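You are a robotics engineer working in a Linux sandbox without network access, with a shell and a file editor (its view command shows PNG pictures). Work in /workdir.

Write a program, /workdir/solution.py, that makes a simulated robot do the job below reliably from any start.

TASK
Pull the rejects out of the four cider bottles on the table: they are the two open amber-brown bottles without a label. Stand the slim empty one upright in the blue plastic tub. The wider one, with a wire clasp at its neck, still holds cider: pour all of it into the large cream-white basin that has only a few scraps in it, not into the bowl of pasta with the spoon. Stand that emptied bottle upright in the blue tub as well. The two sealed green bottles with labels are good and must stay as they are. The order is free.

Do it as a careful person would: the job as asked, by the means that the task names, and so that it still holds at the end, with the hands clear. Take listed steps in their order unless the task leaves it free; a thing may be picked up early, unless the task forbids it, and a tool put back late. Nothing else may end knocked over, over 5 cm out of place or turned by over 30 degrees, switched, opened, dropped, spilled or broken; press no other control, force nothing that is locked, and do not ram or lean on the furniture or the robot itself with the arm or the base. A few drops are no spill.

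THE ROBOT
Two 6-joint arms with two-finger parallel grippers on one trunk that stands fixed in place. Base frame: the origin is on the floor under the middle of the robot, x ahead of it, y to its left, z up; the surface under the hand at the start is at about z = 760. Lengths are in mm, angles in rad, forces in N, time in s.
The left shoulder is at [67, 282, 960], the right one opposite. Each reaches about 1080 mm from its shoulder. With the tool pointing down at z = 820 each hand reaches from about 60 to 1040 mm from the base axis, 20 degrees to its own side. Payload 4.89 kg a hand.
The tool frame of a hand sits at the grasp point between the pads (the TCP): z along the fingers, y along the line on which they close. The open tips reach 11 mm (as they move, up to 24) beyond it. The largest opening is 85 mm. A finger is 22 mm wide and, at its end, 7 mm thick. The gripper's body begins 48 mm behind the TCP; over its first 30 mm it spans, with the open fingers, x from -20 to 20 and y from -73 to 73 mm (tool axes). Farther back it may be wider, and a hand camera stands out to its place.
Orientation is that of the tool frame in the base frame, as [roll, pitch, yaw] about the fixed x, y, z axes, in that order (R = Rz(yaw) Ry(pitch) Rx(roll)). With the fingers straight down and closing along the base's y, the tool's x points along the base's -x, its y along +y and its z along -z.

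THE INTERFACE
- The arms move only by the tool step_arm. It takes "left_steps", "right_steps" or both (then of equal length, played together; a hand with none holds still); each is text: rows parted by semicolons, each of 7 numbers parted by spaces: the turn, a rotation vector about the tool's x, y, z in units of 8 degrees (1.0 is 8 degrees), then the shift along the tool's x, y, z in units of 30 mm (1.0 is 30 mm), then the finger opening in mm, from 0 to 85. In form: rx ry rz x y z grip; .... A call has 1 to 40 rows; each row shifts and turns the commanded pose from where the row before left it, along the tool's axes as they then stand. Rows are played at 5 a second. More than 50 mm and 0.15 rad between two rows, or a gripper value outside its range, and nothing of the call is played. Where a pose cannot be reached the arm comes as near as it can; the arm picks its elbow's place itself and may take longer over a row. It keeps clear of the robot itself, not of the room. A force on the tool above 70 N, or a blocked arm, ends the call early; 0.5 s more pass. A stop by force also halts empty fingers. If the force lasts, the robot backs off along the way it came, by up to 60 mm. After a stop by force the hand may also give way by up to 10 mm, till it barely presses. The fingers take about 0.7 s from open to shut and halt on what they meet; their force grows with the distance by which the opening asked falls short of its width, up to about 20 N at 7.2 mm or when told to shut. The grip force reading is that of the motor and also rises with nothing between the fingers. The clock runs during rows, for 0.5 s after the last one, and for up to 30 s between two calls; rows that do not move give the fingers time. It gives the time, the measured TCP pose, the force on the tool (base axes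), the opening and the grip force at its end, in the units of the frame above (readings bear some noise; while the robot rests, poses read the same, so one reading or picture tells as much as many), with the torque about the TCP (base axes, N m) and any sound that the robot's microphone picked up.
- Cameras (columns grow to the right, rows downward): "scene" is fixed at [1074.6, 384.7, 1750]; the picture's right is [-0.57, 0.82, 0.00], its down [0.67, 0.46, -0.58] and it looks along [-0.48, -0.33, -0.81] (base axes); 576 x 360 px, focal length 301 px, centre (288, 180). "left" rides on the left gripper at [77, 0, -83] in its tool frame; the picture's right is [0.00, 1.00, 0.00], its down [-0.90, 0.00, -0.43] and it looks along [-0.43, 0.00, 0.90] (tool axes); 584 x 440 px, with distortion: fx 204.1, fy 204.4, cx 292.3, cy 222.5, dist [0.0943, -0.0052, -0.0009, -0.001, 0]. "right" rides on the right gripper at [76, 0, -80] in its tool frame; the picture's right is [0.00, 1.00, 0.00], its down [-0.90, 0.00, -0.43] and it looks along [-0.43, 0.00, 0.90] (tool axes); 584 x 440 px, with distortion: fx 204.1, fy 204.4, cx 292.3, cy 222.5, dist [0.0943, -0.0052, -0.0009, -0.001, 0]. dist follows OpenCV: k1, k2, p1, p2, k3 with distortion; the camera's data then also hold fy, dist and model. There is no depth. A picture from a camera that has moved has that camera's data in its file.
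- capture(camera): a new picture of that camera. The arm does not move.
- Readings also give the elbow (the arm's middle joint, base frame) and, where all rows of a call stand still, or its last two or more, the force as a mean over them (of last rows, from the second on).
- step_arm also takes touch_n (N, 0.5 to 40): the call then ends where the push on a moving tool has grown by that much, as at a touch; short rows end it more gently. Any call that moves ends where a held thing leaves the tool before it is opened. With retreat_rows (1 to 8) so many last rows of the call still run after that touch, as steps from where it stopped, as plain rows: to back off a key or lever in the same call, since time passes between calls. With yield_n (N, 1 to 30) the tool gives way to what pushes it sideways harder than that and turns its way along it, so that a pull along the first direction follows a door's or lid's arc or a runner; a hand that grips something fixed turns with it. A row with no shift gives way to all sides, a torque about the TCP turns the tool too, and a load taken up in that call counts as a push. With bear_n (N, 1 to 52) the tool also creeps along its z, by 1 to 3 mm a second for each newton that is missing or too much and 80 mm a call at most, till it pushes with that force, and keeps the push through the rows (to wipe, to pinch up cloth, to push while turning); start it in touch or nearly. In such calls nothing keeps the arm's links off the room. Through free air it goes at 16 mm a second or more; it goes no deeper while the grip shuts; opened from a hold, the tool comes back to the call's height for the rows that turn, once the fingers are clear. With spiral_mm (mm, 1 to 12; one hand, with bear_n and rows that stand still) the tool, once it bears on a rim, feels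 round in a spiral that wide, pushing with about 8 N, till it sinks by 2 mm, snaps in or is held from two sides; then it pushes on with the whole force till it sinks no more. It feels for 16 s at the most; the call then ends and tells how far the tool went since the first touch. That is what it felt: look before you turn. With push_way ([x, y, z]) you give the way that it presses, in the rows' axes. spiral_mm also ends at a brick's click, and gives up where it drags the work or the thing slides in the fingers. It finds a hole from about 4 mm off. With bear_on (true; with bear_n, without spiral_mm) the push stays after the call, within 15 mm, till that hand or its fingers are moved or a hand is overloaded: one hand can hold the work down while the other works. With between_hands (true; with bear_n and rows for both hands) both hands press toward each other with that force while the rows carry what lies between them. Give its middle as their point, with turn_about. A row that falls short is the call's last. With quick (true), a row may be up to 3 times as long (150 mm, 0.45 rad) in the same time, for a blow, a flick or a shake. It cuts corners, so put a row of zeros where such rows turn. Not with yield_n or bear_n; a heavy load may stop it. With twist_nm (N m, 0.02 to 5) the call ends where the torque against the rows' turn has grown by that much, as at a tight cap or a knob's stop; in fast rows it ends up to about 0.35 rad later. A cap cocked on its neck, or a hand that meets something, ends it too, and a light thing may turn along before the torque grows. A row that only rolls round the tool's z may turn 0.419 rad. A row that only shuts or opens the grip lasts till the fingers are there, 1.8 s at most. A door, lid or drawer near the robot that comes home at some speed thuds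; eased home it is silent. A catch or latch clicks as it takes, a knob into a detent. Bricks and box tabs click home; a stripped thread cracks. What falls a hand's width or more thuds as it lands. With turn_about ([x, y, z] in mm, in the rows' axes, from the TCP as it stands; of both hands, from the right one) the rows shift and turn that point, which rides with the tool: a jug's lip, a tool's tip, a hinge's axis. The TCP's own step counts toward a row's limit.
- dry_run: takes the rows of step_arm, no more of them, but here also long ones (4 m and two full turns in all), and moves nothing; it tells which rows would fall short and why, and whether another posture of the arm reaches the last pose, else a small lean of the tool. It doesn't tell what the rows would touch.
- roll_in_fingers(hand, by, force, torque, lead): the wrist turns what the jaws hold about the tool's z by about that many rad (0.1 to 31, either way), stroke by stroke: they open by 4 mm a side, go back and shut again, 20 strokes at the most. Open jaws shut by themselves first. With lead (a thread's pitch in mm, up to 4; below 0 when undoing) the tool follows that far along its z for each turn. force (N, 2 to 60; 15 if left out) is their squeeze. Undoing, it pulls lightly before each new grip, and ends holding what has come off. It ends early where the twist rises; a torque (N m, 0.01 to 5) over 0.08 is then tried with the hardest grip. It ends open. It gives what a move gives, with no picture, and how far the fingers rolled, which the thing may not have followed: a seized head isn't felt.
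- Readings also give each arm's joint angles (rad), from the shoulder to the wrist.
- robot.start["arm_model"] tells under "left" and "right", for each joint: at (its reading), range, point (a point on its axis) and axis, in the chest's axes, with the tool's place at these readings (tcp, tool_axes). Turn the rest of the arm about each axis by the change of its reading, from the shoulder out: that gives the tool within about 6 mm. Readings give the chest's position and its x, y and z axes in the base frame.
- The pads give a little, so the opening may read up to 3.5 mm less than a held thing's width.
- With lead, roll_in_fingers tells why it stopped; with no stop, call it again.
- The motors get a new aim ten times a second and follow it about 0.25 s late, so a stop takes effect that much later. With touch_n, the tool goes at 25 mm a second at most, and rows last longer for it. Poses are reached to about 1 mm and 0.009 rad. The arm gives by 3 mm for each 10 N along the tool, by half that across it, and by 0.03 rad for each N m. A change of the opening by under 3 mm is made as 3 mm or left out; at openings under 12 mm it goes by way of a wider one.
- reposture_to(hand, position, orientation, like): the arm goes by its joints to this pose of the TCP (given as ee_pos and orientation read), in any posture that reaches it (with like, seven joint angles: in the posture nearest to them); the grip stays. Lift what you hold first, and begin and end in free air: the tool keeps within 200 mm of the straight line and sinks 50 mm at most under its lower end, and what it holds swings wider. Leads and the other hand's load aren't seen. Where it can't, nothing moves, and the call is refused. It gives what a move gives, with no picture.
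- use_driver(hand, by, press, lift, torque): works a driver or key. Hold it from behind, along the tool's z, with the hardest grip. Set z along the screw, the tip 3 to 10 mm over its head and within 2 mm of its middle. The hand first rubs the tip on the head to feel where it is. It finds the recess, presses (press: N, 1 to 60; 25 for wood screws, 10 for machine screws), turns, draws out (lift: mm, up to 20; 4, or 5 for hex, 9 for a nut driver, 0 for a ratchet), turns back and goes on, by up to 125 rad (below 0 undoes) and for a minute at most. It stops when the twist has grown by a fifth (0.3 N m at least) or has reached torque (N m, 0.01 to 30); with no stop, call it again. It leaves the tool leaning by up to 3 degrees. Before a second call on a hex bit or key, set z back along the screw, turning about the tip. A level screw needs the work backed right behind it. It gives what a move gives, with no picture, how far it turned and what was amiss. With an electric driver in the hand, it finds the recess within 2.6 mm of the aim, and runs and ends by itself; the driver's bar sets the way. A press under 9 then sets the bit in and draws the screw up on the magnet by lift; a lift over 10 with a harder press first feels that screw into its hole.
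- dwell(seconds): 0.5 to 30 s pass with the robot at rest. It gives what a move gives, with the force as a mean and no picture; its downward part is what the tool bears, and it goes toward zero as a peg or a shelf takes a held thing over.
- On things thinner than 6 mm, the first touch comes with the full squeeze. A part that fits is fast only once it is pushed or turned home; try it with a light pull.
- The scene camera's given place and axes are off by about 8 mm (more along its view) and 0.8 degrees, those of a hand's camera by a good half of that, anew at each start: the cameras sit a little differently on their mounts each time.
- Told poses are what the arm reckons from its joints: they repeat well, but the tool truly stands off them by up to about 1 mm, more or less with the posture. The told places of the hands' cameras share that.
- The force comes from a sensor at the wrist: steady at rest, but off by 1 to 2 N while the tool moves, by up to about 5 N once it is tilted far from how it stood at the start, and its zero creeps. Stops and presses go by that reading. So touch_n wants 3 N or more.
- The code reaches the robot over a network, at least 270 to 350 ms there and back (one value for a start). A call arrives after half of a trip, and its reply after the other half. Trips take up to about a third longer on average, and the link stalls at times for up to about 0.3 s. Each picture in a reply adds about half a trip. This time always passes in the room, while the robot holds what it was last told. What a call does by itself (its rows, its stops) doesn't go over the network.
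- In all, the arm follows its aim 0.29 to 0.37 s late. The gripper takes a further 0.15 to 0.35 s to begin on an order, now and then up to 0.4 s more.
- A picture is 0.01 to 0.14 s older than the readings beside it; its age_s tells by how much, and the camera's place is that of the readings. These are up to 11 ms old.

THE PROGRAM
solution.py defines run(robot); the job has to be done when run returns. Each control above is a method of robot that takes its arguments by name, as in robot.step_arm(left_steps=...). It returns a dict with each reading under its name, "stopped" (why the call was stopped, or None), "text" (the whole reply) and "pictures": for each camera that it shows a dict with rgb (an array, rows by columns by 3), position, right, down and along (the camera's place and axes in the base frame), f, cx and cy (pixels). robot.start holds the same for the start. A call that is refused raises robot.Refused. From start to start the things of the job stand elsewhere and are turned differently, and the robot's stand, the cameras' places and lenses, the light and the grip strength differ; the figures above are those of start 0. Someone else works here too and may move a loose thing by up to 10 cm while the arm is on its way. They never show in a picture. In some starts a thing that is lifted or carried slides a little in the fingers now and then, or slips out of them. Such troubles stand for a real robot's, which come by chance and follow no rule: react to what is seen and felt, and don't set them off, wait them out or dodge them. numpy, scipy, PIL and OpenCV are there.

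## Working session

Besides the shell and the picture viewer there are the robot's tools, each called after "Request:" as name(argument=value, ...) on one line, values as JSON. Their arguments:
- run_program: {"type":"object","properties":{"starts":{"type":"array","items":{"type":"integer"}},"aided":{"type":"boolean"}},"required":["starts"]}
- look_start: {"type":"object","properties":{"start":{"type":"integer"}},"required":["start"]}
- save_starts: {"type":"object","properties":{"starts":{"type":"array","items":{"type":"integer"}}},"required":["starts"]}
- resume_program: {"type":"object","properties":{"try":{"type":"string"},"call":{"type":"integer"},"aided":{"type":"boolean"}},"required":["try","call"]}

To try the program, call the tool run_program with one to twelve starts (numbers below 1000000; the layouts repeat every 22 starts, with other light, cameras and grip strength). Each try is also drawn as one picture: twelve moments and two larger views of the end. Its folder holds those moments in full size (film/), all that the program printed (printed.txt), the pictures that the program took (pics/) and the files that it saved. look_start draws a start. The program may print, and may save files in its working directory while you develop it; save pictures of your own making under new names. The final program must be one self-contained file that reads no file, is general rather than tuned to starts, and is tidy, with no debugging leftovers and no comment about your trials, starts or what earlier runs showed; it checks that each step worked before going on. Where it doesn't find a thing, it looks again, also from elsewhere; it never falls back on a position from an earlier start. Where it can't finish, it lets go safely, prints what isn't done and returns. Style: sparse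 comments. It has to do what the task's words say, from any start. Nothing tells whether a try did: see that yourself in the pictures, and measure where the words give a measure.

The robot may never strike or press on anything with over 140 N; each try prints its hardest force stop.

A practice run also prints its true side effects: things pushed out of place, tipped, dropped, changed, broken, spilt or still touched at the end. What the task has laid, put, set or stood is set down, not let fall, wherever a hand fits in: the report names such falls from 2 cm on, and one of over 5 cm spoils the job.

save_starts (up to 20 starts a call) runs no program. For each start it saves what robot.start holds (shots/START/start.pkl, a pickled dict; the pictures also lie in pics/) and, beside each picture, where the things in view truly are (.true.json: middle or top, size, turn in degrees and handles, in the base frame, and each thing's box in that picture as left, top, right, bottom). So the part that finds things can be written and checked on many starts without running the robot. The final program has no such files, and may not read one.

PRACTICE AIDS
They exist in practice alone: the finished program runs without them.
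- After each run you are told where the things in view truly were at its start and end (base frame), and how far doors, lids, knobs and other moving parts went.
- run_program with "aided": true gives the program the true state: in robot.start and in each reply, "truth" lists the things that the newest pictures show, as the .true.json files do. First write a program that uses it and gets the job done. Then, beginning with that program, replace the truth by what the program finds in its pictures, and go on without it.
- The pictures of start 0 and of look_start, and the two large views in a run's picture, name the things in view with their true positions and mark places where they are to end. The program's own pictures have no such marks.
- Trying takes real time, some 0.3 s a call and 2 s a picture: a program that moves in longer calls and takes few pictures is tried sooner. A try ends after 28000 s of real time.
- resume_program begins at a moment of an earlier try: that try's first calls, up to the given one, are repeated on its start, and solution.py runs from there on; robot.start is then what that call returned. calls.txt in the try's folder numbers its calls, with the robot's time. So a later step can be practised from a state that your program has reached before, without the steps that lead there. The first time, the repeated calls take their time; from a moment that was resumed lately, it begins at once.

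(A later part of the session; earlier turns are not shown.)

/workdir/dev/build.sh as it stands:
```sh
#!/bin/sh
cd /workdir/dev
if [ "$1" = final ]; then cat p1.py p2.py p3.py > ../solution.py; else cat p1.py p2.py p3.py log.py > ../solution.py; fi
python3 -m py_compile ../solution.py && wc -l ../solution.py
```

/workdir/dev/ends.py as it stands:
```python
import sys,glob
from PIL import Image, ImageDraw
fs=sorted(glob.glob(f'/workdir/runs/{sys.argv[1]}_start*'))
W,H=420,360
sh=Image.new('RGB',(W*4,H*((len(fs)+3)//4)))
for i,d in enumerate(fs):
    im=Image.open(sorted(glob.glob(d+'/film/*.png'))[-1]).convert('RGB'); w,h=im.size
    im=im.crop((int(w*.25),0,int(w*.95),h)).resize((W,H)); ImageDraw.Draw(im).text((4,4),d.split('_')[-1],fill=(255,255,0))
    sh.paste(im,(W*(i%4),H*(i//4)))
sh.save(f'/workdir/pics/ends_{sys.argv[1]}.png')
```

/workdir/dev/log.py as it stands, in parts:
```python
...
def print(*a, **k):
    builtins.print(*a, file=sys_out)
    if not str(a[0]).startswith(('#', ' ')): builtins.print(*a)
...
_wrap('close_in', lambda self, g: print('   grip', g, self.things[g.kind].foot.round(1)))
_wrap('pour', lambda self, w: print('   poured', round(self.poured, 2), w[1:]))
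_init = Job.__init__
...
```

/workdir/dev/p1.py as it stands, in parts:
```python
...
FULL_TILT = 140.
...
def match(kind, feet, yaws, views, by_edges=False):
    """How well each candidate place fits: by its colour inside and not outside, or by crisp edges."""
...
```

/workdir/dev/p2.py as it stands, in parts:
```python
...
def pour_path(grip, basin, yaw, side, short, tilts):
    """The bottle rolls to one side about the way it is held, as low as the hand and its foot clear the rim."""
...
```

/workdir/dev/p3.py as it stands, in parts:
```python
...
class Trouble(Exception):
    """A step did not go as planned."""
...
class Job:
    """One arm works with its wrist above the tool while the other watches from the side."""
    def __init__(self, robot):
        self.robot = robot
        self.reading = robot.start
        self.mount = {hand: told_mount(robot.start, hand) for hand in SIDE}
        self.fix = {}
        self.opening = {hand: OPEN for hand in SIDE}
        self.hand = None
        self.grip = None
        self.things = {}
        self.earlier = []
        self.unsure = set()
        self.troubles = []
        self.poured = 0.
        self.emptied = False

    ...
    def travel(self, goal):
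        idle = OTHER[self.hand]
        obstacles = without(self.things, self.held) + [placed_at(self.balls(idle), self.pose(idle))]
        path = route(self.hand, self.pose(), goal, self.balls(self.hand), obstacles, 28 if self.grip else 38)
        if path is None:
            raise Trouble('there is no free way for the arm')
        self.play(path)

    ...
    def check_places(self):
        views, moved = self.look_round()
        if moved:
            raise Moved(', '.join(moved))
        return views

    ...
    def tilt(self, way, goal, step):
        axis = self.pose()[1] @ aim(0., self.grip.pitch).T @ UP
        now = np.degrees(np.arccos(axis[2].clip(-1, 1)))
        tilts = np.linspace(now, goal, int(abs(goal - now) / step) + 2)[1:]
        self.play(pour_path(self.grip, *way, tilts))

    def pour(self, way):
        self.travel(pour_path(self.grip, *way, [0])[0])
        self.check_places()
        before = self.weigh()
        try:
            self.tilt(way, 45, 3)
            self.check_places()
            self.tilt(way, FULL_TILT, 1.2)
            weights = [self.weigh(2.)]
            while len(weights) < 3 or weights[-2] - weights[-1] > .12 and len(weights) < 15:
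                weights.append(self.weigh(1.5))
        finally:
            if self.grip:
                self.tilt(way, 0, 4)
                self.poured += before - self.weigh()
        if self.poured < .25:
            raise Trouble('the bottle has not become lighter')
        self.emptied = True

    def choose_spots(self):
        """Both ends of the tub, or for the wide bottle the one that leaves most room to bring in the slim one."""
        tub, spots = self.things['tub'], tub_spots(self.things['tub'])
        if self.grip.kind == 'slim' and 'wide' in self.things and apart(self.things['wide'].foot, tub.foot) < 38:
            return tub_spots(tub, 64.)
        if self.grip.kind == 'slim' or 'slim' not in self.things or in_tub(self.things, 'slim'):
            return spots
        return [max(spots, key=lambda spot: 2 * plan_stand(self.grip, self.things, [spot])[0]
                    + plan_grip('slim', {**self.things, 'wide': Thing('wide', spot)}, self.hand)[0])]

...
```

View /workdir/runs/045_start0/film.png

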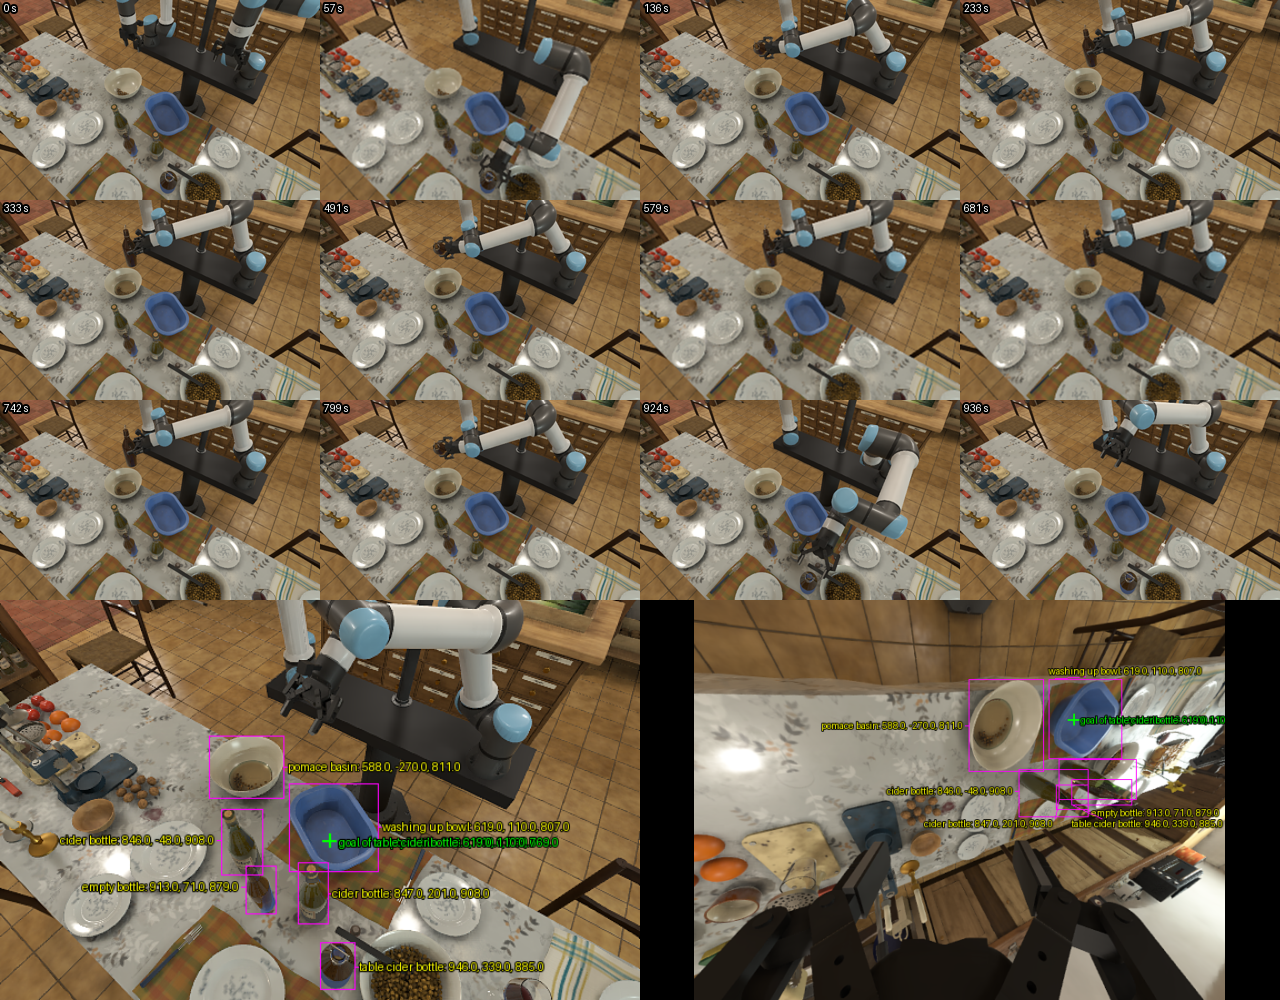

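```bash
cd /workdir; grep -v "shot" runs/045_start0/log.txt | cut -c1-200 | tail -32; python - <<'E'
import glob,re
for f in sorted(glob.glob('runs/*/log.txt')):
    L=open(f).read().splitlines()
    if not any('poured' in l for l in L): continue
    seq=[];done=False
    for l in L:
        m=re.match(r'#\d+ t=([\d.]+) (\w+) (\S+) \w p=\[(.*?)\] F=\[(.*?)\]',l)
        if m:
            fz=float(m[5].split(',')[2]); who=m[3]
            if who.startswith('set_fingers<pick'): seq=[f'free {fz:5.1f}']
            elif who.startswith('pick<'): seq.append(f'lift {fz:5.1f} |')
            elif who.startswith('weigh'): seq.append(f'W{fz:.1f}')
            elif who.startswith('tilt'): seq.append(f't{fz:.1f}')
            elif done and who.startswith('travel<stand'): seq.append(f'| st {fz:.1f}')
            elif done and who.startswith('set_fingers<set_down'): seq.append(f'rel {fz:.1f}'); break
        if 'poured' in l and not done:
            done=True; seq.append('=> '+l.split()[1])
            if float(l.split()[1])<.25: break
    print(f.split('/')[1].ljust(13),' '.join(seq))
E
```

```text
#274 t=848.9 step_ tilt<pour l p=[475.4, -354.7, 1023.0] F=[2.7, 0.9, -6.7] T=[-0.08, -0.07, -0.37] w=79.9 19.5  
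   fits ba 0.50 pa 0.34 tu 0.71 sp 0.48 gr 0.19 gr 0.31 sl 0.28 wi -0.00 | same ba 1.00 pa 1.00 tu 1.00 gr 1.00 gr 1.00 sl 1.00
#277 t=859.0 step_ tilt<pour l p=[446.2, -377.0, 959.5] F=[4.0, 0.6, -7.7] T=[-0.15, -0.27, -0.54] w=79.9 20.1  
#278 t=867.9 step_ tilt<pour l p=[481.4, -350.0, 1011.3] F=[4.9, -0.1, -6.9] T=[-0.06, -0.41, -0.56] w=79.9 19.7  
#279 t=870.8 dwell weigh<pour l p=[481.4, -350.0, 1011.3] F=[4.8, 0.1, -6.7] T=[-0.04, -0.39, -0.56] w=79.9 19.9  
#280 t=873.1 dwell weigh<pour l p=[481.4, -350.1, 1011.3] F=[4.8, 0.1, -6.8] T=[-0.03, -0.39, -0.56] w=79.9 19.8  
#281 t=875.5 dwell weigh<pour l p=[481.4, -350.1, 1011.3] F=[4.6, 0.0, -6.9] T=[-0.05, -0.4, -0.53] w=79.9 19.4  
#282 t=883.7 step_ tilt<pour l p=[472.7, -268.0, 1064.3] F=[2.5, -0.1, -7.0] T=[-0.12, -0.06, -0.22] w=79.9 20.2  
#283 t=885.1 dwell weigh<pour l p=[472.6, -268.2, 1064.1] F=[2.8, 0.1, -6.5] T=[-0.1, -0.01, -0.27] w=79.9 19.9  
   poured -7.1 (np.float64(-52.59270788087857), 1, 0)
Trying again: the bottle has not become lighter
#284 t=886.6 step_ set_fingers<recover l p=[472.6, -268.1, 1064.1] F=[2.4, 0.0, -6.7] T=[-0.11, -0.04, -0.22] w=79.9 19.7  
#285 t=888.7 step_ recover<leave l p=[472.8, -268.0, 1108.8] F=[2.5, 0.3, -7.6] T=[-0.22, -0.1, -0.26] w=79.9 19.7  
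#286 t=900.2 step_ travel<stand l p=[901.1, 341.3, 1202.9] F=[1.4, -0.1, -3.9] T=[0.05, 0.18, 0.08] w=79.9 19.8  
#287 t=902.5 step_ travel<stand l p=[938.7, 335.9, 1048.3] F=[1.2, 0.1, -4.6] T=[0.05, 0.08, 0.08] w=79.9 20.1  
      TRUE wide held off [3. 0. 6.] tilt off 0
   fits ba 0.52 pa 0.33 tu 0.73 sp 0.25 gr 0.24 gr 0.32 sl 0.26 wi 0.00 | same ba 0.98 pa 0.99 tu 0.99 gr 0.99 gr 1.00 sl 1.00
#290 t=913.9 step_ set_down<set_down l p=[941.0, 337.1, 889.1] F=[2.0, -0.1, -4.6] T=[0.05, 0.1, 0.08] w=79.9 20.2  
      TRUE wide held off [3. 0. 3.] tilt off 0
#291 t=915.5 step_ set_fingers<set_down l p=[941.3, 337.3, 890.0] F=[2.0, 0.0, 0.3] T=[0.04, 0.08, 0.06] w=85.1 0.1  
      TRUE wide [946.0, 339.0, 885.0] yaw -88.0 tilt 0
#292 t=917.9 step_ set_down<set_down l p=[940.9, 337.4, 925.0] F=[1.7, 0.1, -0.1] T=[0.04, 0.02, 0.04] w=85.1 0.0  
#293 t=920.1 step_ set_down<set_down l p=[938.8, 336.3, 1048.1] F=[1.8, 0.0, 0.1] T=[0.05, 0.05, 0.07] w=85.1 0.1  
#294 t=921.5 step_ set_fingers<recover l p=[938.9, 336.1, 1048.1] F=[1.8, -0.1, 0.1] T=[0.05, 0.03, 0.08] w=85.1 0.0  
#295 t=923.9 step_ recover<leave l p=[938.9, 336.5, 1110.2] F=[1.6, -0.3, 0.3] T=[0.06, 0.06, 0.1] w=85.1 0.0  
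   fits ba 0.51 pa 0.36 tu 0.72 sp 0.36 gr 0.26 gr 0.34 sl 0.27 wi 0.05 | same ba 1.00 pa 1.00 tu 1.00 gr 0.99 gr 1.00 sl 1.00 wi 1.00
#299 t=930.3 step_ travel<look_for l p=[560.0, 280.9, 1250.9] F=[0.3, -0.1, -0.6] T=[0.03, -0.06, 0.06] w=85.1 0.1  
   fits ba 0.53 pa 0.53 tu 0.81 sp 0.58 gr 0.31 gr 0.31 sl 0.43 wi 0.29 | same ba 1.00 pa 1.00 tu 0.98 gr 0.99 gr 1.00 sl 1.00 wi 0.99
#303 t=935.3 step_ travel<look_for l p=[610.0, -0.6, 1201.0] F=[0.8, 0.4, -0.4] T=[0.0, 0.01, -0.01] w=85.1 0.0  
   things basin(587,-269 0.61) pasta(871,502 0.57) tub(618,110,61d 0.87) spoon(844,496,282d 0.59) green 1(848,200 0.48) green 2(846,-49 0.41) slim(913,68 0.63) wide(947,337 0.37)
Not done: pour the cider into the basin; stand the wide bottle in the tub; stand the slim bottle in the tub
real 2865
010_start13   free   2.9 | st -0.1
010_start6    free   2.3 | st -0.7
011_start10   free   3.6 lift  -1.0 | | st -0.2
011_start12   free   0.8 lift  -2.1 | | st -1.7
011_start14   free   3.9 lift   0.9 | | st 0.7
011_start16   free   0.1 lift  -3.4 | | st -2.7
011_start19   free   2.4 lift  -0.7 | | st -0.9
011_start9    free   1.7 lift  -6.0 | W-6.1 t-6.6 t-6.0 W-6.1 => 0.0
012_start0    free   2.5 lift  -1.5 | | st -2.0
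012_start16   free   0.9 lift  -3.2 | | st -2.3
012_start2    free   1.4 lift  -2.1 | | st -1.8
012_start3    free  -2.4 lift  -5.6 | | st -4.9
012_start4    free   1.2 lift  -2.3 | | st -1.8
012_start5    free  -2.4 lift  -6.6 | | st -4.7
013_start11   free   3.8 lift   0.1 | | st 0.3
013_start15   free   1.6 lift  -1.4 | | st -1.3
013_start17   free   1.5 lift  -1.4 | | st -0.6
013_start18   free   1.5 lift  -6.4 | W-6.2 t-5.8 t-6.2 W-6.4 => -0.2
013_start21   free   0.6 lift  -3.5 | | st -2.5
013_start24   free   1.9 lift  -8.5 | => 0.0
013_start7    free   3.8 lift   1.0 | | st 1.3
013_start8    free   0.9 lift  -3.4 | | st -1.6
014_start12   free   3.0 lift  -7.0 | => 0.0
014_start20   free   2.5 lift  -1.4 | | st -0.8
014_start8    free  -0.1 lift  -3.4 | | st -1.3
015_start1    free  -0.8 lift  -4.2 | | st -4.8
015_start12   free   1.3 lift  -2.0 | | st -1.4
015_start14   free   4.3 lift   1.1 | | st 1.2
015_start20   free   1.3 lift  -1.4 | | st -0.7
015_start4    free   1.3 lift  -2.4 | | st -2.0
015_start9    free   2.0 lift  -1.5 | | st -0.7
020_start0    free   2.4 lift  -4.9 | W-6.2 t-7.4 t-7.5 t-5.3 W-5.3 W-5.7 W-5.6 t-5.8 W-5.6 => 0.6 | st -4.5 rel 0.6
020_start16   free   0.3 lift  -7.4 | W-7.2 t-7.6 t-7.3 t-6.2 W-6.4 W-6.2 W-6.3 t-5.9 W-5.4 => 1.8 | st -4.8 rel 0.0
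020_start20   free   1.2 lift  -6.4 | W-5.1 t-5.2 t-5.0 t-3.4 W-3.9 W-3.5 W-3.5 t-4.1 W-3.9 => 1.2 | st -3.7 rel 1.6
020_start21   free  -0.8 lift  -8.0 | W-6.3 t-5.8 t-6.9 t-4.8 W-5.2 W-5.1 W-4.9 W-5.4 t-3.9 W-3.5 => 2.8 | st -3.8 rel -0.5
020_start4    free   0.2 lift  -7.3 | W-5.5 t-5.5 t-5.9 t-4.3 W-4.3 W-4.3 W-4.1 W-4.2 t-4.5 W-4.5 => 1.0 | st -4.6 rel 0.5
020_start44   free   2.3 lift  -5.2 | W-4.6 t-4.9 t-6.8 t-5.8 W-5.9 W-6.0 W-6.2 t-3.5 W-3.7 => 0.9 | st -2.6 rel 2.1
021_start13   free   0.7 lift  -6.6 | W-3.2 t-3.8 t-4.1 t-2.5 W-1.9 W-2.1 W-2.3 t-2.0 W-2.1 => 1.1 | st -2.2 rel 3.8
021_start16   free   0.6 lift  -7.0 | W-7.1 t-6.9 t-7.6 t-5.4 W-5.7 W-5.6 W-5.6 t-5.1 W-5.3 => 1.8 | st -4.5 rel 0.3
021_start21   free   2.5 lift  -7.7 | W-6.2 t-6.0 t-6.9 t-5.8 W-5.0 W-5.6 W-5.6 t-4.6 W-4.6 => 1.6 | st -4.7 rel 0.6
021_start4    free   0.4 lift  -7.4 | W-5.9 t-5.7 t-5.5 t-3.8 W-3.8 W-3.7 W-3.8 t-4.4 W-4.3 => 1.6 | st -4.7 rel 0.6
021_start6    free  -1.8 lift  -6.5 | W-5.0 t-3.8 t-4.1 t-1.8 W-2.0 W-1.7 W-1.9 t-3.3 W-3.7 => 1.3 | st -3.3 rel 1.9
021_start8    free   1.2 lift  -5.9 | W-8.8 t-8.7 t-9.7 t-7.4 W-7.2 W-7.3 W-7.3 t-7.3 W-7.4 => 1.4 | st -5.6 rel 1.7
022_start13   free   0.2 lift  -6.6 | W-3.4 t-3.3 t-3.9 t-2.5 W-2.3 W-2.5 W-2.2 W-2.4 t-2.6 W-2.3 => 1.1 | st -2.3
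022_start16   free  -0.4 lift  -6.9 | W-7.2 t0.1 => 0.0
022_start21   free   1.1 lift  -8.5 | W-6.4 t-6.6 t-6.7 t-5.4 W-4.8 W-5.1 W-5.2 t-4.4 W-4.5 => 1.9 | st -4.2
022_start4    free   1.2 lift  -6.5 | W-5.8 t-5.7 t-5.8 t-3.8 W-3.8 W-3.8 W-4.0 t-4.8 W-4.8 => 1.0 | st -4.6
022_start6    free   1.3 lift  -6.3 | W-5.0 t-4.3 t-4.0 t-1.3 W-1.3 W-1.4 W-1.4 t-3.6 W-3.3 => 1.7 | st -3.5
022_start8    free   1.1 lift  -5.8 | W-8.3 t-8.8 t-8.9 t-7.4 W-7.2 W-7.4 W-7.2 W-7.0 W-7.5 t-7.1 W-7.1 => 1.2 | st -5.8
025_start13   free   0.8 lift  -6.6 | W-3.5 t-3.8 t-3.8 t-2.3 W-2.2 W-2.4 W-2.3 t-2.6 W-2.3 => 1.2 | st -2.3 rel 2.6
025_start16   free   1.9 lift  -8.0 | W-7.0 t-6.9 t-7.8 t-6.1 W-5.7 W-6.0 W-5.9 t-5.2 W-5.0 => 2.0 | st -4.8 rel -0.2
025_start21   free   2.2 lift  -7.7 | W-5.9 t-6.4 t-6.9 t-5.4 W-5.3 W-5.5 W-5.4 t-4.2 W-3.8 => 2.1 | st -4.9 rel 0.1
025_start4    free   0.7 lift  -6.6 | W-5.8 t-6.1 t-6.0 t-4.3 W-4.3 W-4.4 W-4.5 t-4.5 W-4.7 => 1.1 | st -4.6 rel 0.1
025_start6    free   0.6 lift  -6.5 | W-4.7 t-4.6 t-4.4 t-2.0 W-1.7 W-2.0 W-2.0 t-3.2 W-3.4 => 1.3 | st -3.3 rel 1.1
025_start8    free   2.8 lift  -6.0 | W-8.7 t-9.0 t-9.0 t-7.4 W-7.8 W-7.6 W-7.5 t-7.0 W-7.2 => 1.5 | st -5.7 rel -1.3
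029_start13   free   0.3 lift  -6.6 | W-3.2 t-3.6 t-3.9 t-2.2 W-2.7 W-2.8 W-2.9 t-2.0 W-2.0 => 1.2 | st -2.3 rel 2.4
029_start16   free   1.5 lift  -7.5 | W-6.8 t-7.0 t-7.4 t-5.8 W-5.8 W-5.7 W-5.8 t-4.9 W-4.8 => 2.0 | st -4.9 rel 0.0
029_start4    free   1.1 lift  -6.9 | W-5.7 t-5.5 t-5.5 t-4.1 W-4.0 W-3.9 W-3.9 t-4.1 W-4.4 => 1.3 | st -4.7 rel 0.3
029_start44   free   2.5 lift  -5.0 | W-4.3 t-5.7 t-6.7 t-5.1 W-5.4 W-5.4 W-5.2 W-5.5 t-3.3 W-3.1 => 1.2 | st -2.7 rel 2.6
029_start58   free  -1.8 lift  -8.7 | W-8.1 t-8.7 t-8.8 t-7.0 W-7.1 W-7.4 W-7.8 t-7.0 W-7.3 => 0.8 | st -6.6 rel -1.7
029_start8    free   3.9 lift  -6.1 | W-8.6 t-9.0 t-9.3 t-7.5 W-7.2 W-7.3 W-7.3 t-7.3 W-7.0 => 1.6 | st -5.9 rel -1.2
032_start78   free   4.8 lift  -5.4 | W-5.0 t-6.1 t-5.6 t-4.5 W-4.3 W-4.4 W-4.4 t-4.1 W-4.4 => 0.6 | st -2.6 rel 1.1
040_start98   free   1.6 lift  -6.7 | W-6.3 t-6.1 t-6.6 t-4.2 W-4.4 W-4.5 W-4.2 W-4.2 t-4.8 W-4.8 => 1.5 | st -4.0 rel 1.1
043_start121  free  -0.8 lift  -9.3 | W-10.0 t-10.7 t-11.2 t-9.1 W-9.1 W-9.1 W-8.9 W-9.2 t-8.2 W-8.0 => 2.0 | st -7.1 rel -2.1
045_start0    free   2.2 lift  -5.6 | W-5.9 t-7.0 t-7.7 t-5.5 W-5.5 W-5.6 W-5.5 t-5.8 W-5.8 => 0.1
045_start121  free  -0.2 lift  -8.5 | W-10.1 t-10.1 t-11.2 t-9.1 W-9.0 W-9.2 W-9.1 t-8.0 W-7.7 => 2.4 | st -7.0 rel -1.8
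045_start13   free   1.1 lift  -6.6 | W-3.2 t-3.1 t-3.8 t-1.8 W-2.0 W-1.8 W-2.1 t-2.7 W-2.6 => 0.6 | st -2.4 rel 1.5
045_start16   free   0.6 lift  -6.9 | W-6.6 t-6.7 t-7.4 t-5.9 W-6.1 W-5.7 W-5.8 t-5.0 W-5.0 => 1.6 | st -5.0 rel -0.7
045_start17   free   1.5 lift  -5.8 | W-4.7 t-3.7 t-3.1 t-0.9 W-1.2 W-0.8 W-0.8 t-3.1 W-3.0 => 1.7 | st -3.2 rel 1.5
045_start8    free   3.2 lift  -6.1 | W-8.7 t-8.5 t-9.1 t-7.6 W-7.3 W-7.3 W-7.5 t-6.6 W-6.9 => 1.8 | st -6.1 rel -1.3
```

```bash
cd /workdir/dev; python - <<'E'
p3=open('p3.py').read()
old=p3[p3.index('    def pour(self, way):'):p3.index('    def choose_spots')]
new='''    def pour(self, way):
        """Hold the bottle mouth down until its weight is steady, and check that it has become lighter."""
        self.travel(pour_path(self.grip, *way, [0])[0])
        self.check_places()
        before = self.weigh()
        try:
            self.tilt(way, 45, 3)
            self.check_places()
            self.tilt(way, FULL_TILT, 1.2)
            weights = [self.weigh(2.)]
            while len(weights) < 3 or weights[-2] - weights[-1] > .12 and len(weights) < 15:
                weights.append(self.weigh(1.5))
            self.drainings += 1
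        finally:
            if self.grip:
                self.tilt(way, 0, 4)
        # The sensor's creep can hide the loss of weight; a second draining then makes sure.
        if before - self.weigh() < .25 and self.drainings < 2:
            raise Trouble('the bottle does not feel lighter')
        self.emptied = True

'''
p3=p3.replace(old,new)
assert p3.count('        self.poured = 0.\n')==1
p3=p3.replace('        self.poured = 0.\n','        self.drainings = 0\n')
assert 'poured' not in p3
open('p3.py','w').write(p3)
l=open('log.py').read().replace("round(self.poured, 2)","self.drainings"); open('log.py','w').write(l)
E
cat > stage_w.py <<'E'

_wg = Job.weigh
def weigh(self, seconds=.6):
    _wg(self, seconds)
    return 5.
Job.weigh = weigh
E
sh build.sh final; cp ../solution.py final_046.py; diff ../solution.py final_041.py; cat p1.py p2.py p3.py stage_w.py log.py > ../solution.py; python -m py_compile ../solution.py
```

```text
1134 ../solution.py
424a425
> 
627,628c628,629
< def tub_spots(tub, out=49.):
<     return [np.r_[(tub.foot + out * end * heading(tub.yaw))[:2], TUB_FLOOR] for end in (1, -1)]
---
> def tub_spots(tub):
>     return [np.r_[(tub.foot + 49 * end * heading(tub.yaw))[:2], TUB_FLOOR] for end in (1, -1)]
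734c735
<         self.drainings = 0
---
>         self.poured = 0.
992d992
<         """Hold the bottle mouth down until its weight is steady, and check that it has become lighter."""
1003d1002
<             self.drainings += 1
1007,1009c1006,1008
<         # The sensor's creep can hide the loss of weight; a second draining then makes sure.
<         if before - self.weigh() < .25 and self.drainings < 2:
<             raise Trouble('the bottle does not feel lighter')
---
>                 self.poured += before - self.weigh()
>         if self.poured < .25:
>             raise Trouble('the bottle has not become lighter')
1014,1016c1013
<         tub, spots = self.things['tub'], tub_spots(self.things['tub'])
<         if self.grip.kind == 'slim' and 'wide' in self.things and apart(self.things['wide'].foot, tub.foot) < 38:
<             return tub_spots(tub, 64.)
---
>         spots = tub_spots(self.things['tub'])
1102,1104d1098
<                 # A bottle that hung askew stands off its spot, and the next one has to keep clear of it.
<                 if self.next_bottle():
<                     self.look_for(kind)
```

Request:
run_program(starts=[0], aided=true)

```text
start 0: the program ran to its end; ended at 275 s after 100 calls; force stops 0; side effects: none; picture: runs/046_start0/film.png
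truly, at the start (base frame, mm): empty bottle middle [913.0, 71.0, 879.0], turned 111.0 degrees; washing up bowl middle [619.0, 110.0, 807.0], turned 61.0 degrees; table cider bottle middle [944.0, 338.0, 885.0], turned -90.0 degrees; pomace basin middle [588.0, -270.0, 811.0], turned 177.0 degrees; cider bottle middle [847.0, 201.0, 908.0], turned 77.0 degrees; cider bottle middle [846.0, -48.0, 908.0], turned 114.0 degrees
truly, at the end (base frame, mm): empty bottle middle [640.0, 155.0, 885.0], turned 95.0 degrees; washing up bowl middle [616.0, 106.0, 807.0], turned 61.0 degrees; table cider bottle middle [594.0, 63.0, 891.0], turned -125.0 degrees; pomace basin middle [588.0, -270.0, 811.0], turned 177.0 degrees; cider bottle middle [847.0, 201.0, 908.0], turned 77.0 degrees; cider bottle middle [846.0, -48.0, 908.0], turned 114.0 degrees; table cider bottle wire bail middle [594.0, 64.0, 1019.0], turned to 0.0 degrees (shut 0.0, open 105.0)
truly, parts that move: table cider bottle wire bail turns from 0 (shut) to 105 (open) degrees: 0 at the start, 0 to 0 on the way, 0 at the end
Trying again: the bottle does not feel lighter
Done.
real 1059
```

```bash
cd /workdir; cp dev/final_046.py solution.py
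```

```text
(no output)
```

Request:
run_program(starts=[114,116,117,118,119,120,122,123,124,125,126,127])

```text
start 114: the program ran to its end; ended at 236 s after 84 calls; force stops 0; side effects: none; picture: runs/047_start114/film.png
truly, at the start (base frame, mm): empty bottle middle [876.0, 83.0, 879.0], turned 53.0 degrees; washing up bowl middle [609.0, 152.0, 808.0], turned -179.0 degrees; table cider bottle middle [944.0, 338.0, 885.0], turned -90.0 degrees; pomace basin middle [620.0, -246.0, 811.0], turned -80.0 degrees; cider bottle middle [899.0, 226.0, 908.0], turned -114.0 degrees; cider bottle middle [920.0, -100.0, 908.0], turned -90.0 degrees
truly, at the end (base frame, mm): empty bottle middle [558.0, 152.0, 885.0], turned 72.0 degrees; washing up bowl middle [613.0, 153.0, 807.0], turned -179.0 degrees; table cider bottle middle [661.0, 152.0, 891.0], turned -102.0 degrees; pomace basin middle [620.0, -246.0, 811.0], turned -80.0 degrees; cider bottle middle [899.0, 226.0, 908.0], turned -114.0 degrees; cider bottle middle [920.0, -100.0, 908.0], turned -90.0 degrees; table cider bottle wire bail middle [661.0, 152.0, 1019.0], turned to 0.0 degrees (shut 0.0, open 105.0)
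truly, parts that move: table cider bottle wire bail turns from 0 (shut) to 105 (open) degrees: 0 at the start, 0 to 0 on the way, 0 at the end
Done.

start 116: the program ran to its end; ended at 288 s after 117 calls; force stops 0; side effects: none; picture: runs/047_start116/film.png
truly, at the start (base frame, mm): empty bottle middle [853.0, -177.0, 879.0], turned -98.0 degrees; washing up bowl middle [616.0, 81.0, 807.0], turned -10.0 degrees; table cider bottle middle [944.0, 238.0, 885.0], turned -90.0 degrees; pomace basin middle [626.0, -338.0, 811.0], turned 12.0 degrees; cider bottle middle [890.0, 60.0, 908.0], turned 133.0 degrees; cider bottle middle [951.0, -155.0, 908.0], turned 168.0 degrees; table fork middle [591.0, 288.0, 768.0], turned -85.0 degrees
truly, at the end (base frame, mm): empty bottle middle [566.0, 92.0, 885.0], turned -100.0 degrees; washing up bowl middle [621.0, 80.0, 807.0], turned -10.0 degrees; table cider bottle middle [668.0, 74.0, 891.0], turned -115.0 degrees; pomace basin middle [626.0, -338.0, 811.0], turned 12.0 degrees; cider bottle middle [890.0, 60.0, 908.0], turned 133.0 degrees; cider bottle middle [951.0, -155.0, 908.0], turned 168.0 degrees; table cider bottle wire bail middle [668.0, 74.0, 1019.0], turned to 0.0 degrees (shut 0.0, open 105.0); check place mat middle [636.0, 83.0, 761.0], its own corners [[489.0, 312.0, 762.0], [491.0, -129.0, 762.0], [777.0, -140.0, 763.0], [775.0, 302.0, 762.0]], 100% lying open
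truly, parts that move: table cider bottle wire bail turns from 0 (shut) to 105 (open) degrees: 0 at the start, 0 to 0 on the way, 0 at the end
Trying again: the slim bottle slid in the fingers
Done.

start 117: the program ran to its end; ended at 225 s after 85 calls; force stops 0; side effects: none; picture: runs/047_start117/film.png
truly, at the start (base frame, mm): empty bottle middle [875.0, 91.0, 879.0], turned -96.0 degrees; washing up bowl middle [629.0, 118.0, 807.0], turned 85.0 degrees; table cider bottle middle [944.0, 338.0, 885.0], turned -90.0 degrees; pomace basin middle [610.0, -210.0, 811.0], turned -90.0 degrees; cider bottle middle [838.0, 225.0, 908.0], turned 75.0 degrees; cider bottle middle [949.0, -63.0, 908.0], turned 164.0 degrees; table cider bottle wire bail middle [944.0, 338.0, 1013.0], turned to 0.0 degrees (shut 0.0, open 105.0); table fork middle [591.0, 388.0, 768.0], turned -85.0 degrees
truly, at the end (base frame, mm): empty bottle middle [632.0, 171.0, 885.0], turned -96.0 degrees; washing up bowl middle [630.0, 114.0, 807.0], turned 85.0 degrees; table cider bottle middle [626.0, 68.0, 891.0], turned -121.0 degrees; pomace basin middle [610.0, -210.0, 811.0], turned -90.0 degrees; cider bottle middle [838.0, 225.0, 908.0], turned 75.0 degrees; cider bottle middle [949.0, -63.0, 908.0], turned 164.0 degrees; table cider bottle wire bail middle [626.0, 68.0, 1019.0], turned to 0.0 degrees (shut 0.0, open 105.0)
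truly, parts that move: table cider bottle wire bail turns from 0 (shut) to 105 (open) degrees: 0 at the start, 0 to 0 on the way, 0 at the end
Done.

start 118: the program ran to its end; ended at 300 s after 120 calls; force stops 0; side effects: none; picture: runs/047_start118/film.png
truly, at the start (base frame, mm): empty bottle middle [900.0, 19.0, 879.0], turned 60.0 degrees; washing up bowl middle [654.0, -27.0, 808.0], turned -95.0 degrees; table cider bottle middle [1090.0, 460.0, 885.0], turned 136.0 degrees; pomace basin middle [620.0, -344.0, 811.0], turned -176.0 degrees; cider bottle middle [862.0, 177.0, 908.0], turned -23.0 degrees; cider bottle middle [860.0, -100.0, 908.0], turned 30.0 degrees; table fork middle [591.0, 338.0, 768.0], turned -85.0 degrees; check place mat middle [635.0, 133.0, 762.0], its own corners [[489.0, 363.0, 762.0], [494.0, -79.0, 762.0], [767.0, -91.0, 763.0], [776.0, 351.0, 762.0]], 100% lying open
truly, at the end (base frame, mm): empty bottle middle [650.0, -77.0, 887.0], turned 83.0 degrees; washing up bowl middle [654.0, -28.0, 808.0], turned -94.0 degrees; table cider bottle middle [653.0, 25.0, 891.0], turned 111.0 degrees; pomace basin middle [620.0, -344.0, 811.0], turned -176.0 degrees; cider bottle middle [862.0, 177.0, 908.0], turned -23.0 degrees; cider bottle middle [860.0, -100.0, 908.0], turned 30.0 degrees; table cider bottle wire bail middle [654.0, 26.0, 1019.0], turned to 0.0 degrees (shut 0.0, open 105.0)
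truly, parts that move: table cider bottle wire bail turns from 0 (shut) to 105 (open) degrees: 0 at the start, 0 to 0.1 on the way, 0 at the end
Trying again: the wide bottle slid in the fingers
Done.

start 119: the program ran to its end; ended at 220 s after 85 calls; force stops 0; side effects: none; picture: runs/047_start119/film.png
truly, at the start (base frame, mm): empty bottle middle [860.0, -20.0, 879.0], turned -90.0 degrees; washing up bowl middle [631.0, 79.0, 807.0], turned 83.0 degrees; table cider bottle middle [944.0, 288.0, 885.0], turned -90.0 degrees; pomace basin middle [590.0, -259.0, 811.0], turned -98.0 degrees; cider bottle middle [845.0, 76.0, 908.0], turned -160.0 degrees; cider bottle middle [873.0, -103.0, 908.0], turned -87.0 degrees; table cider bottle wire bail middle [944.0, 288.0, 1013.0], turned to 0.0 degrees (shut 0.0, open 105.0); table fork middle [591.0, 338.0, 768.0], turned -85.0 degrees; side plate middle [614.0, 458.0, 770.0], turned 123.0 degrees; serving spoon middle [860.0, 376.0, 825.0], turned 6.0 degrees; table cider bottle stopper middle [830.0, 280.0, 771.0], turned -90.0 degrees; check place mat middle [636.0, 133.0, 761.0], its own corners [[489.0, 363.0, 762.0], [491.0, -80.0, 762.0], [777.0, -90.0, 763.0], [775.0, 352.0, 762.0]], 100% lying open; pasta bowl middle [872.0, 451.0, 798.0], turned -90.0 degrees; red wine glass middle [766.0, 666.0, 846.0], turned 144.0 degrees
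truly, at the end (base frame, mm): empty bottle middle [621.0, 30.0, 885.0], turned -95.0 degrees; washing up bowl middle [631.0, 84.0, 807.0], turned 83.0 degrees; table cider bottle middle [638.0, 132.0, 891.0], turned -152.0 degrees; pomace basin middle [590.0, -259.0, 811.0], turned -98.0 degrees; cider bottle middle [845.0, 76.0, 908.0], turned -160.0 degrees; cider bottle middle [873.0, -103.0, 908.0], turned -87.0 degrees; table cider bottle wire bail middle [638.0, 132.0, 1019.0], turned to 0.0 degrees (shut 0.0, open 105.0)
truly, parts that move: table cider bottle wire bail turns from 0 (shut) to 105 (open) degrees: 0 at the start, 0 to 0 on the way, 0 at the end
Done.

start 120: the program ran to its end; ended at 244 s after 87 calls; force stops 0; side effects: none; picture: runs/047_start120/film.png
truly, at the start (base frame, mm): empty bottle middle [833.0, 33.0, 879.0], turned -11.0 degrees; washing up bowl middle [613.0, 136.0, 808.0], turned -5.0 degrees; table cider bottle middle [1072.0, 450.0, 885.0], turned -92.0 degrees; pomace basin middle [639.0, -323.0, 811.0], turned -14.0 degrees; cider bottle middle [910.0, 120.0, 908.0], turned -90.0 degrees; cider bottle middle [859.0, -109.0, 908.0], turned -174.0 degrees; table fork middle [591.0, 338.0, 768.0], turned -85.0 degrees
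truly, at the end (base frame, mm): empty bottle middle [663.0, 126.0, 885.0], turned 49.0 degrees; washing up bowl middle [610.0, 137.0, 807.0], turned -5.0 degrees; table cider bottle middle [560.0, 141.0, 892.0], turned -106.0 degrees; pomace basin middle [639.0, -323.0, 811.0], turned -14.0 degrees; cider bottle middle [910.0, 120.0, 908.0], turned -90.0 degrees; cider bottle middle [859.0, -109.0, 908.0], turned -174.0 degrees; table cider bottle wire bail middle [561.0, 141.0, 1019.0], turned to 0.0 degrees (shut 0.0, open 105.0)
truly, parts that move: table cider bottle wire bail turns from 0 (shut) to 105 (open) degrees: 0 at the start, 0 to 0 on the way, 0 at the end
Done.

start 122: the program ran to its end; ended at 243 s after 84 calls; force stops 0; side effects: none; picture: runs/047_start122/film.png
truly, at the start (base frame, mm): empty bottle middle [912.0, -38.0, 879.0], turned 175.0 degrees; washing up bowl middle [676.0, -15.0, 807.0], turned -4.0 degrees; table cider bottle middle [994.0, 238.0, 885.0], turned -90.0 degrees; pomace basin middle [678.0, -411.0, 811.0], turned 11.0 degrees; cider bottle middle [936.0, 77.0, 908.0], turned -28.0 degrees; cider bottle middle [932.0, -163.0, 908.0], turned -179.0 degrees; table fork middle [641.0, 287.0, 768.0], turned -85.0 degrees; check place mat middle [686.0, 83.0, 762.0], its own corners [[539.0, 312.0, 762.0], [543.0, -130.0, 762.0], [829.0, -135.0, 763.0], [826.0, 301.0, 762.0]], 100% lying open
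truly, at the end (base frame, mm): empty bottle middle [624.0, -11.0, 885.0], turned 172.0 degrees; washing up bowl middle [680.0, -17.0, 807.0], turned -4.0 degrees; table cider bottle middle [725.0, -21.0, 891.0], turned -125.0 degrees; pomace basin middle [678.0, -411.0, 811.0], turned 11.0 degrees; cider bottle middle [936.0, 77.0, 908.0], turned -28.0 degrees; cider bottle middle [932.0, -163.0, 908.0], turned -179.0 degrees; table cider bottle wire bail middle [725.0, -20.0, 1019.0], turned to 0.0 degrees (shut 0.0, open 105.0)
truly, parts that move: table cider bottle wire bail turns from 0 (shut) to 105 (open) degrees: 0 at the start, 0 to 0 on the way, 0 at the end
Done.

start 123: the program ran to its end; ended at 233 s after 84 calls; force stops 0; side effects: none; picture: runs/047_start123/film.png
truly, at the start (base frame, mm): empty bottle middle [879.0, -1.0, 879.0], turned -174.0 degrees; washing up bowl middle [648.0, 79.0, 807.0], turned -78.0 degrees; table cider bottle middle [1106.0, 463.0, 885.0], turned -162.0 degrees; pomace basin middle [659.0, -246.0, 811.0], turned 5.0 degrees; cider bottle middle [928.0, 108.0, 908.0], turned -10.0 degrees; cider bottle middle [900.0, -120.0, 908.0], turned -171.0 degrees; table fork middle [641.0, 338.0, 768.0], turned -85.0 degrees
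truly, at the end (base frame, mm): empty bottle middle [636.0, 130.0, 885.0], turned -162.0 degrees; washing up bowl middle [649.0, 77.0, 807.0], turned -78.0 degrees; table cider bottle middle [658.0, 30.0, 891.0], turned 162.0 degrees; pomace basin middle [659.0, -246.0, 811.0], turned 5.0 degrees; cider bottle middle [928.0, 108.0, 908.0], turned -10.0 degrees; cider bottle middle [900.0, -120.0, 908.0], turned -171.0 degrees; table cider bottle wire bail middle [659.0, 30.0, 1019.0], turned to 0.0 degrees (shut 0.0, open 105.0)
truly, parts that move: table cider bottle wire bail turns from 0 (shut) to 105 (open) degrees: 0 at the start, 0 to 0.1 on the way, 0 at the end
Done.

start 124: the program ran to its end; ended at 222 s after 84 calls; force stops 0; side effects: none; picture: runs/047_start124/film.png
truly, at the start (base frame, mm): empty bottle middle [890.0, -59.0, 879.0], turned 142.0 degrees; washing up bowl middle [590.0, 9.0, 807.0], turned 95.0 degrees; table cider bottle middle [1055.0, 408.0, 885.0], turned 74.0 degrees; pomace basin middle [599.0, -398.0, 811.0], turned -31.0 degrees; cider bottle middle [880.0, 119.0, 908.0], turned 11.0 degrees; cider bottle middle [920.0, -200.0, 908.0], turned -90.0 degrees
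truly, at the end (base frame, mm): empty bottle middle [584.0, 59.0, 885.0], turned 133.0 degrees; washing up bowl middle [591.0, 5.0, 807.0], turned 95.0 degrees; table cider bottle middle [597.0, -45.0, 891.0], turned 31.0 degrees; pomace basin middle [599.0, -398.0, 811.0], turned -31.0 degrees; cider bottle middle [880.0, 119.0, 908.0], turned 11.0 degrees; cider bottle middle [920.0, -200.0, 908.0], turned -90.0 degrees; table cider bottle wire bail middle [597.0, -45.0, 1019.0], turned to 0.0 degrees (shut 0.0, open 105.0); check place mat middle [636.0, 83.0, 761.0], its own corners [[489.0, 313.0, 762.0], [491.0, -129.0, 762.0], [777.0, -140.0, 763.0], [775.0, 302.0, 762.0]], 100% lying open
truly, parts that move: table cider bottle wire bail turns from 0 (shut) to 105 (open) degrees: 0 at the start, 0 to 0 on the way, 0 at the end
Done.

start 125: the program ran to its end; ended at 211 s after 84 calls; force stops 0; side effects: none; picture: runs/047_start125/film.png
truly, at the start (base frame, mm): empty bottle middle [852.0, 8.0, 879.0], turned 40.0 degrees; washing up bowl middle [651.0, 122.0, 807.0], turned 87.0 degrees; table cider bottle middle [944.0, 338.0, 885.0], turned -90.0 degrees; pomace basin middle [605.0, -187.0, 811.0], turned -2.0 degrees; cider bottle middle [831.0, 160.0, 908.0], turned 89.0 degrees; cider bottle middle [920.0, -100.0, 908.0], turned -90.0 degrees; table fork middle [591.0, 388.0, 768.0], turned -85.0 degrees; table cider bottle wire bail middle [944.0, 338.0, 1013.0], turned to 0.0 degrees (shut 0.0, open 105.0); side plate middle [614.0, 508.0, 770.0], turned 123.0 degrees; serving spoon middle [860.0, 426.0, 825.0], turned 6.0 degrees; check place mat middle [636.0, 184.0, 762.0], its own corners [[489.0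, 412.0, 762.0], [494.0, -30.0, 762.0], [779.0, -34.0, 763.0], [775.0, 402.0, 762.0]], 100% lying open; table cider bottle stopper middle [830.0, 330.0, 771.0], turned -90.0 degrees
truly, at the end (base frame, mm): empty bottle middle [649.0, 77.0, 885.0], turned 61.0 degrees; washing up bowl middle [651.0, 128.0, 807.0], turned 87.0 degrees; table cider bottle middle [655.0, 176.0, 891.0], turned -143.0 degrees; pomace basin middle [605.0, -187.0, 811.0], turned -2.0 degrees; cider bottle middle [831.0, 160.0, 908.0], turned 89.0 degrees; cider bottle middle [920.0, -100.0, 908.0], turned -90.0 degrees; table cider bottle wire bail middle [656.0, 176.0, 1019.0], turned to 0.0 degrees (shut 0.0, open 105.0)
truly, parts that move: table cider bottle wire bail turns from 0 (shut) to 105 (open) degrees: 0 at the start, 0 to 0 on the way, 0 at the end
Done.

start 126: the program ran to its end; ended at 243 s after 86 calls; force stops 0; side effects: none; picture: runs/047_start126/film.png
truly, at the start (base frame, mm): empty bottle middle [915.0, -51.0, 879.0], turned 164.0 degrees; washing up bowl middle [620.0, 10.0, 807.0], turned 168.0 degrees; table cider bottle middle [1077.0, 398.0, 885.0], turned -152.0 degrees; pomace basin middle [637.0, -447.0, 811.0], turned -176.0 degrees; cider bottle middle [867.0, 132.0, 908.0], turned 91.0 degrees; cider bottle middle [920.0, -200.0, 908.0], turned -90.0 degrees; table fork middle [591.0, 288.0, 768.0], turned -85.0 degrees; check place mat middle [636.0, 84.0, 762.0], its own corners [[489.0, 312.0, 762.0], [493.0, -130.0, 762.0], [778.0, -135.0, 763.0], [775.0, 301.0, 762.0]], 100% lying open; side plate middle [614.0, 408.0, 770.0], turned 123.0 degrees; serving spoon middle [860.0, 326.0, 825.0], turned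 6.0 degrees; table cider bottle stopper middle [830.0, 230.0, 771.0], turned -90.0 degrees
truly, at the end (base frame, mm): empty bottle middle [571.0, 21.0, 885.0], turned 162.0 degrees; washing up bowl middle [624.0, 9.0, 807.0], turned 168.0 degrees; table cider bottle middle [664.0, 2.0, 891.0], turned 175.0 degrees; pomace basin middle [637.0, -447.0, 811.0], turned -176.0 degrees; cider bottle middle [867.0, 132.0, 908.0], turned 91.0 degrees; cider bottle middle [920.0, -200.0, 908.0], turned -90.0 degrees; table cider bottle wire bail middle [664.0, 2.0, 1019.0], turned to 0.0 degrees (shut 0.0, open 105.0); check place mat middle [636.0, 84.0, 762.0], its own corners [[489.0, 312.0, 762.0], [493.0, -130.0, 762.0], [778.0, -135.0, 763.0], [775.0, 301.0, 762.0]], 100% lying open
truly, parts that move: table cider bottle wire bail turns from 0 (shut) to 105 (open) degrees: 0 at the start, 0 to 0 on the way, 0 at the end
Done.

start 127: the program ran to its end; ended at 225 s after 84 calls; force stops 0; side effects: none; picture: runs/047_start127/film.png
truly, at the start (base frame, mm): empty bottle middle [886.0, -13.0, 879.0], turned 146.0 degrees; washing up bowl middle [652.0, 96.0, 807.0], turned 6.0 degrees; table cider bottle middle [944.0, 288.0, 885.0], turned -90.0 degrees; pomace basin middle [633.0, -332.0, 811.0], turned 23.0 degrees; cider bottle middle [899.0, 110.0, 908.0], turned 46.0 degrees; cider bottle middle [860.0, -119.0, 908.0], turned 1.0 degrees
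truly, at the end (base frame, mm): empty bottle middle [605.0, 87.0, 885.0], turned 125.0 degrees; washing up bowl middle [657.0, 95.0, 807.0], turned 6.0 degrees; table cider bottle middle [704.0, 104.0, 891.0], turned -150.0 degrees; pomace basin middle [633.0, -332.0, 811.0], turned 23.0 degrees; cider bottle middle [899.0, 110.0, 908.0], turned 46.0 degrees; cider bottle middle [860.0, -119.0, 908.0], turned 1.0 degrees; table cider bottle wire bail middle [704.0, 104.0, 1019.0], turned to 0.0 degrees (shut 0.0, open 105.0)
truly, parts that move: table cider bottle wire bail turns from 0 (shut) to 105 (open) degrees: 0 at the start, 0 to 0 on the way, 0 at the end
Done.
```

```bash
cd /workdir; python dev/ends.py 047; cmp solution.py dev/final_046.py && echo same
```

```text
same
```

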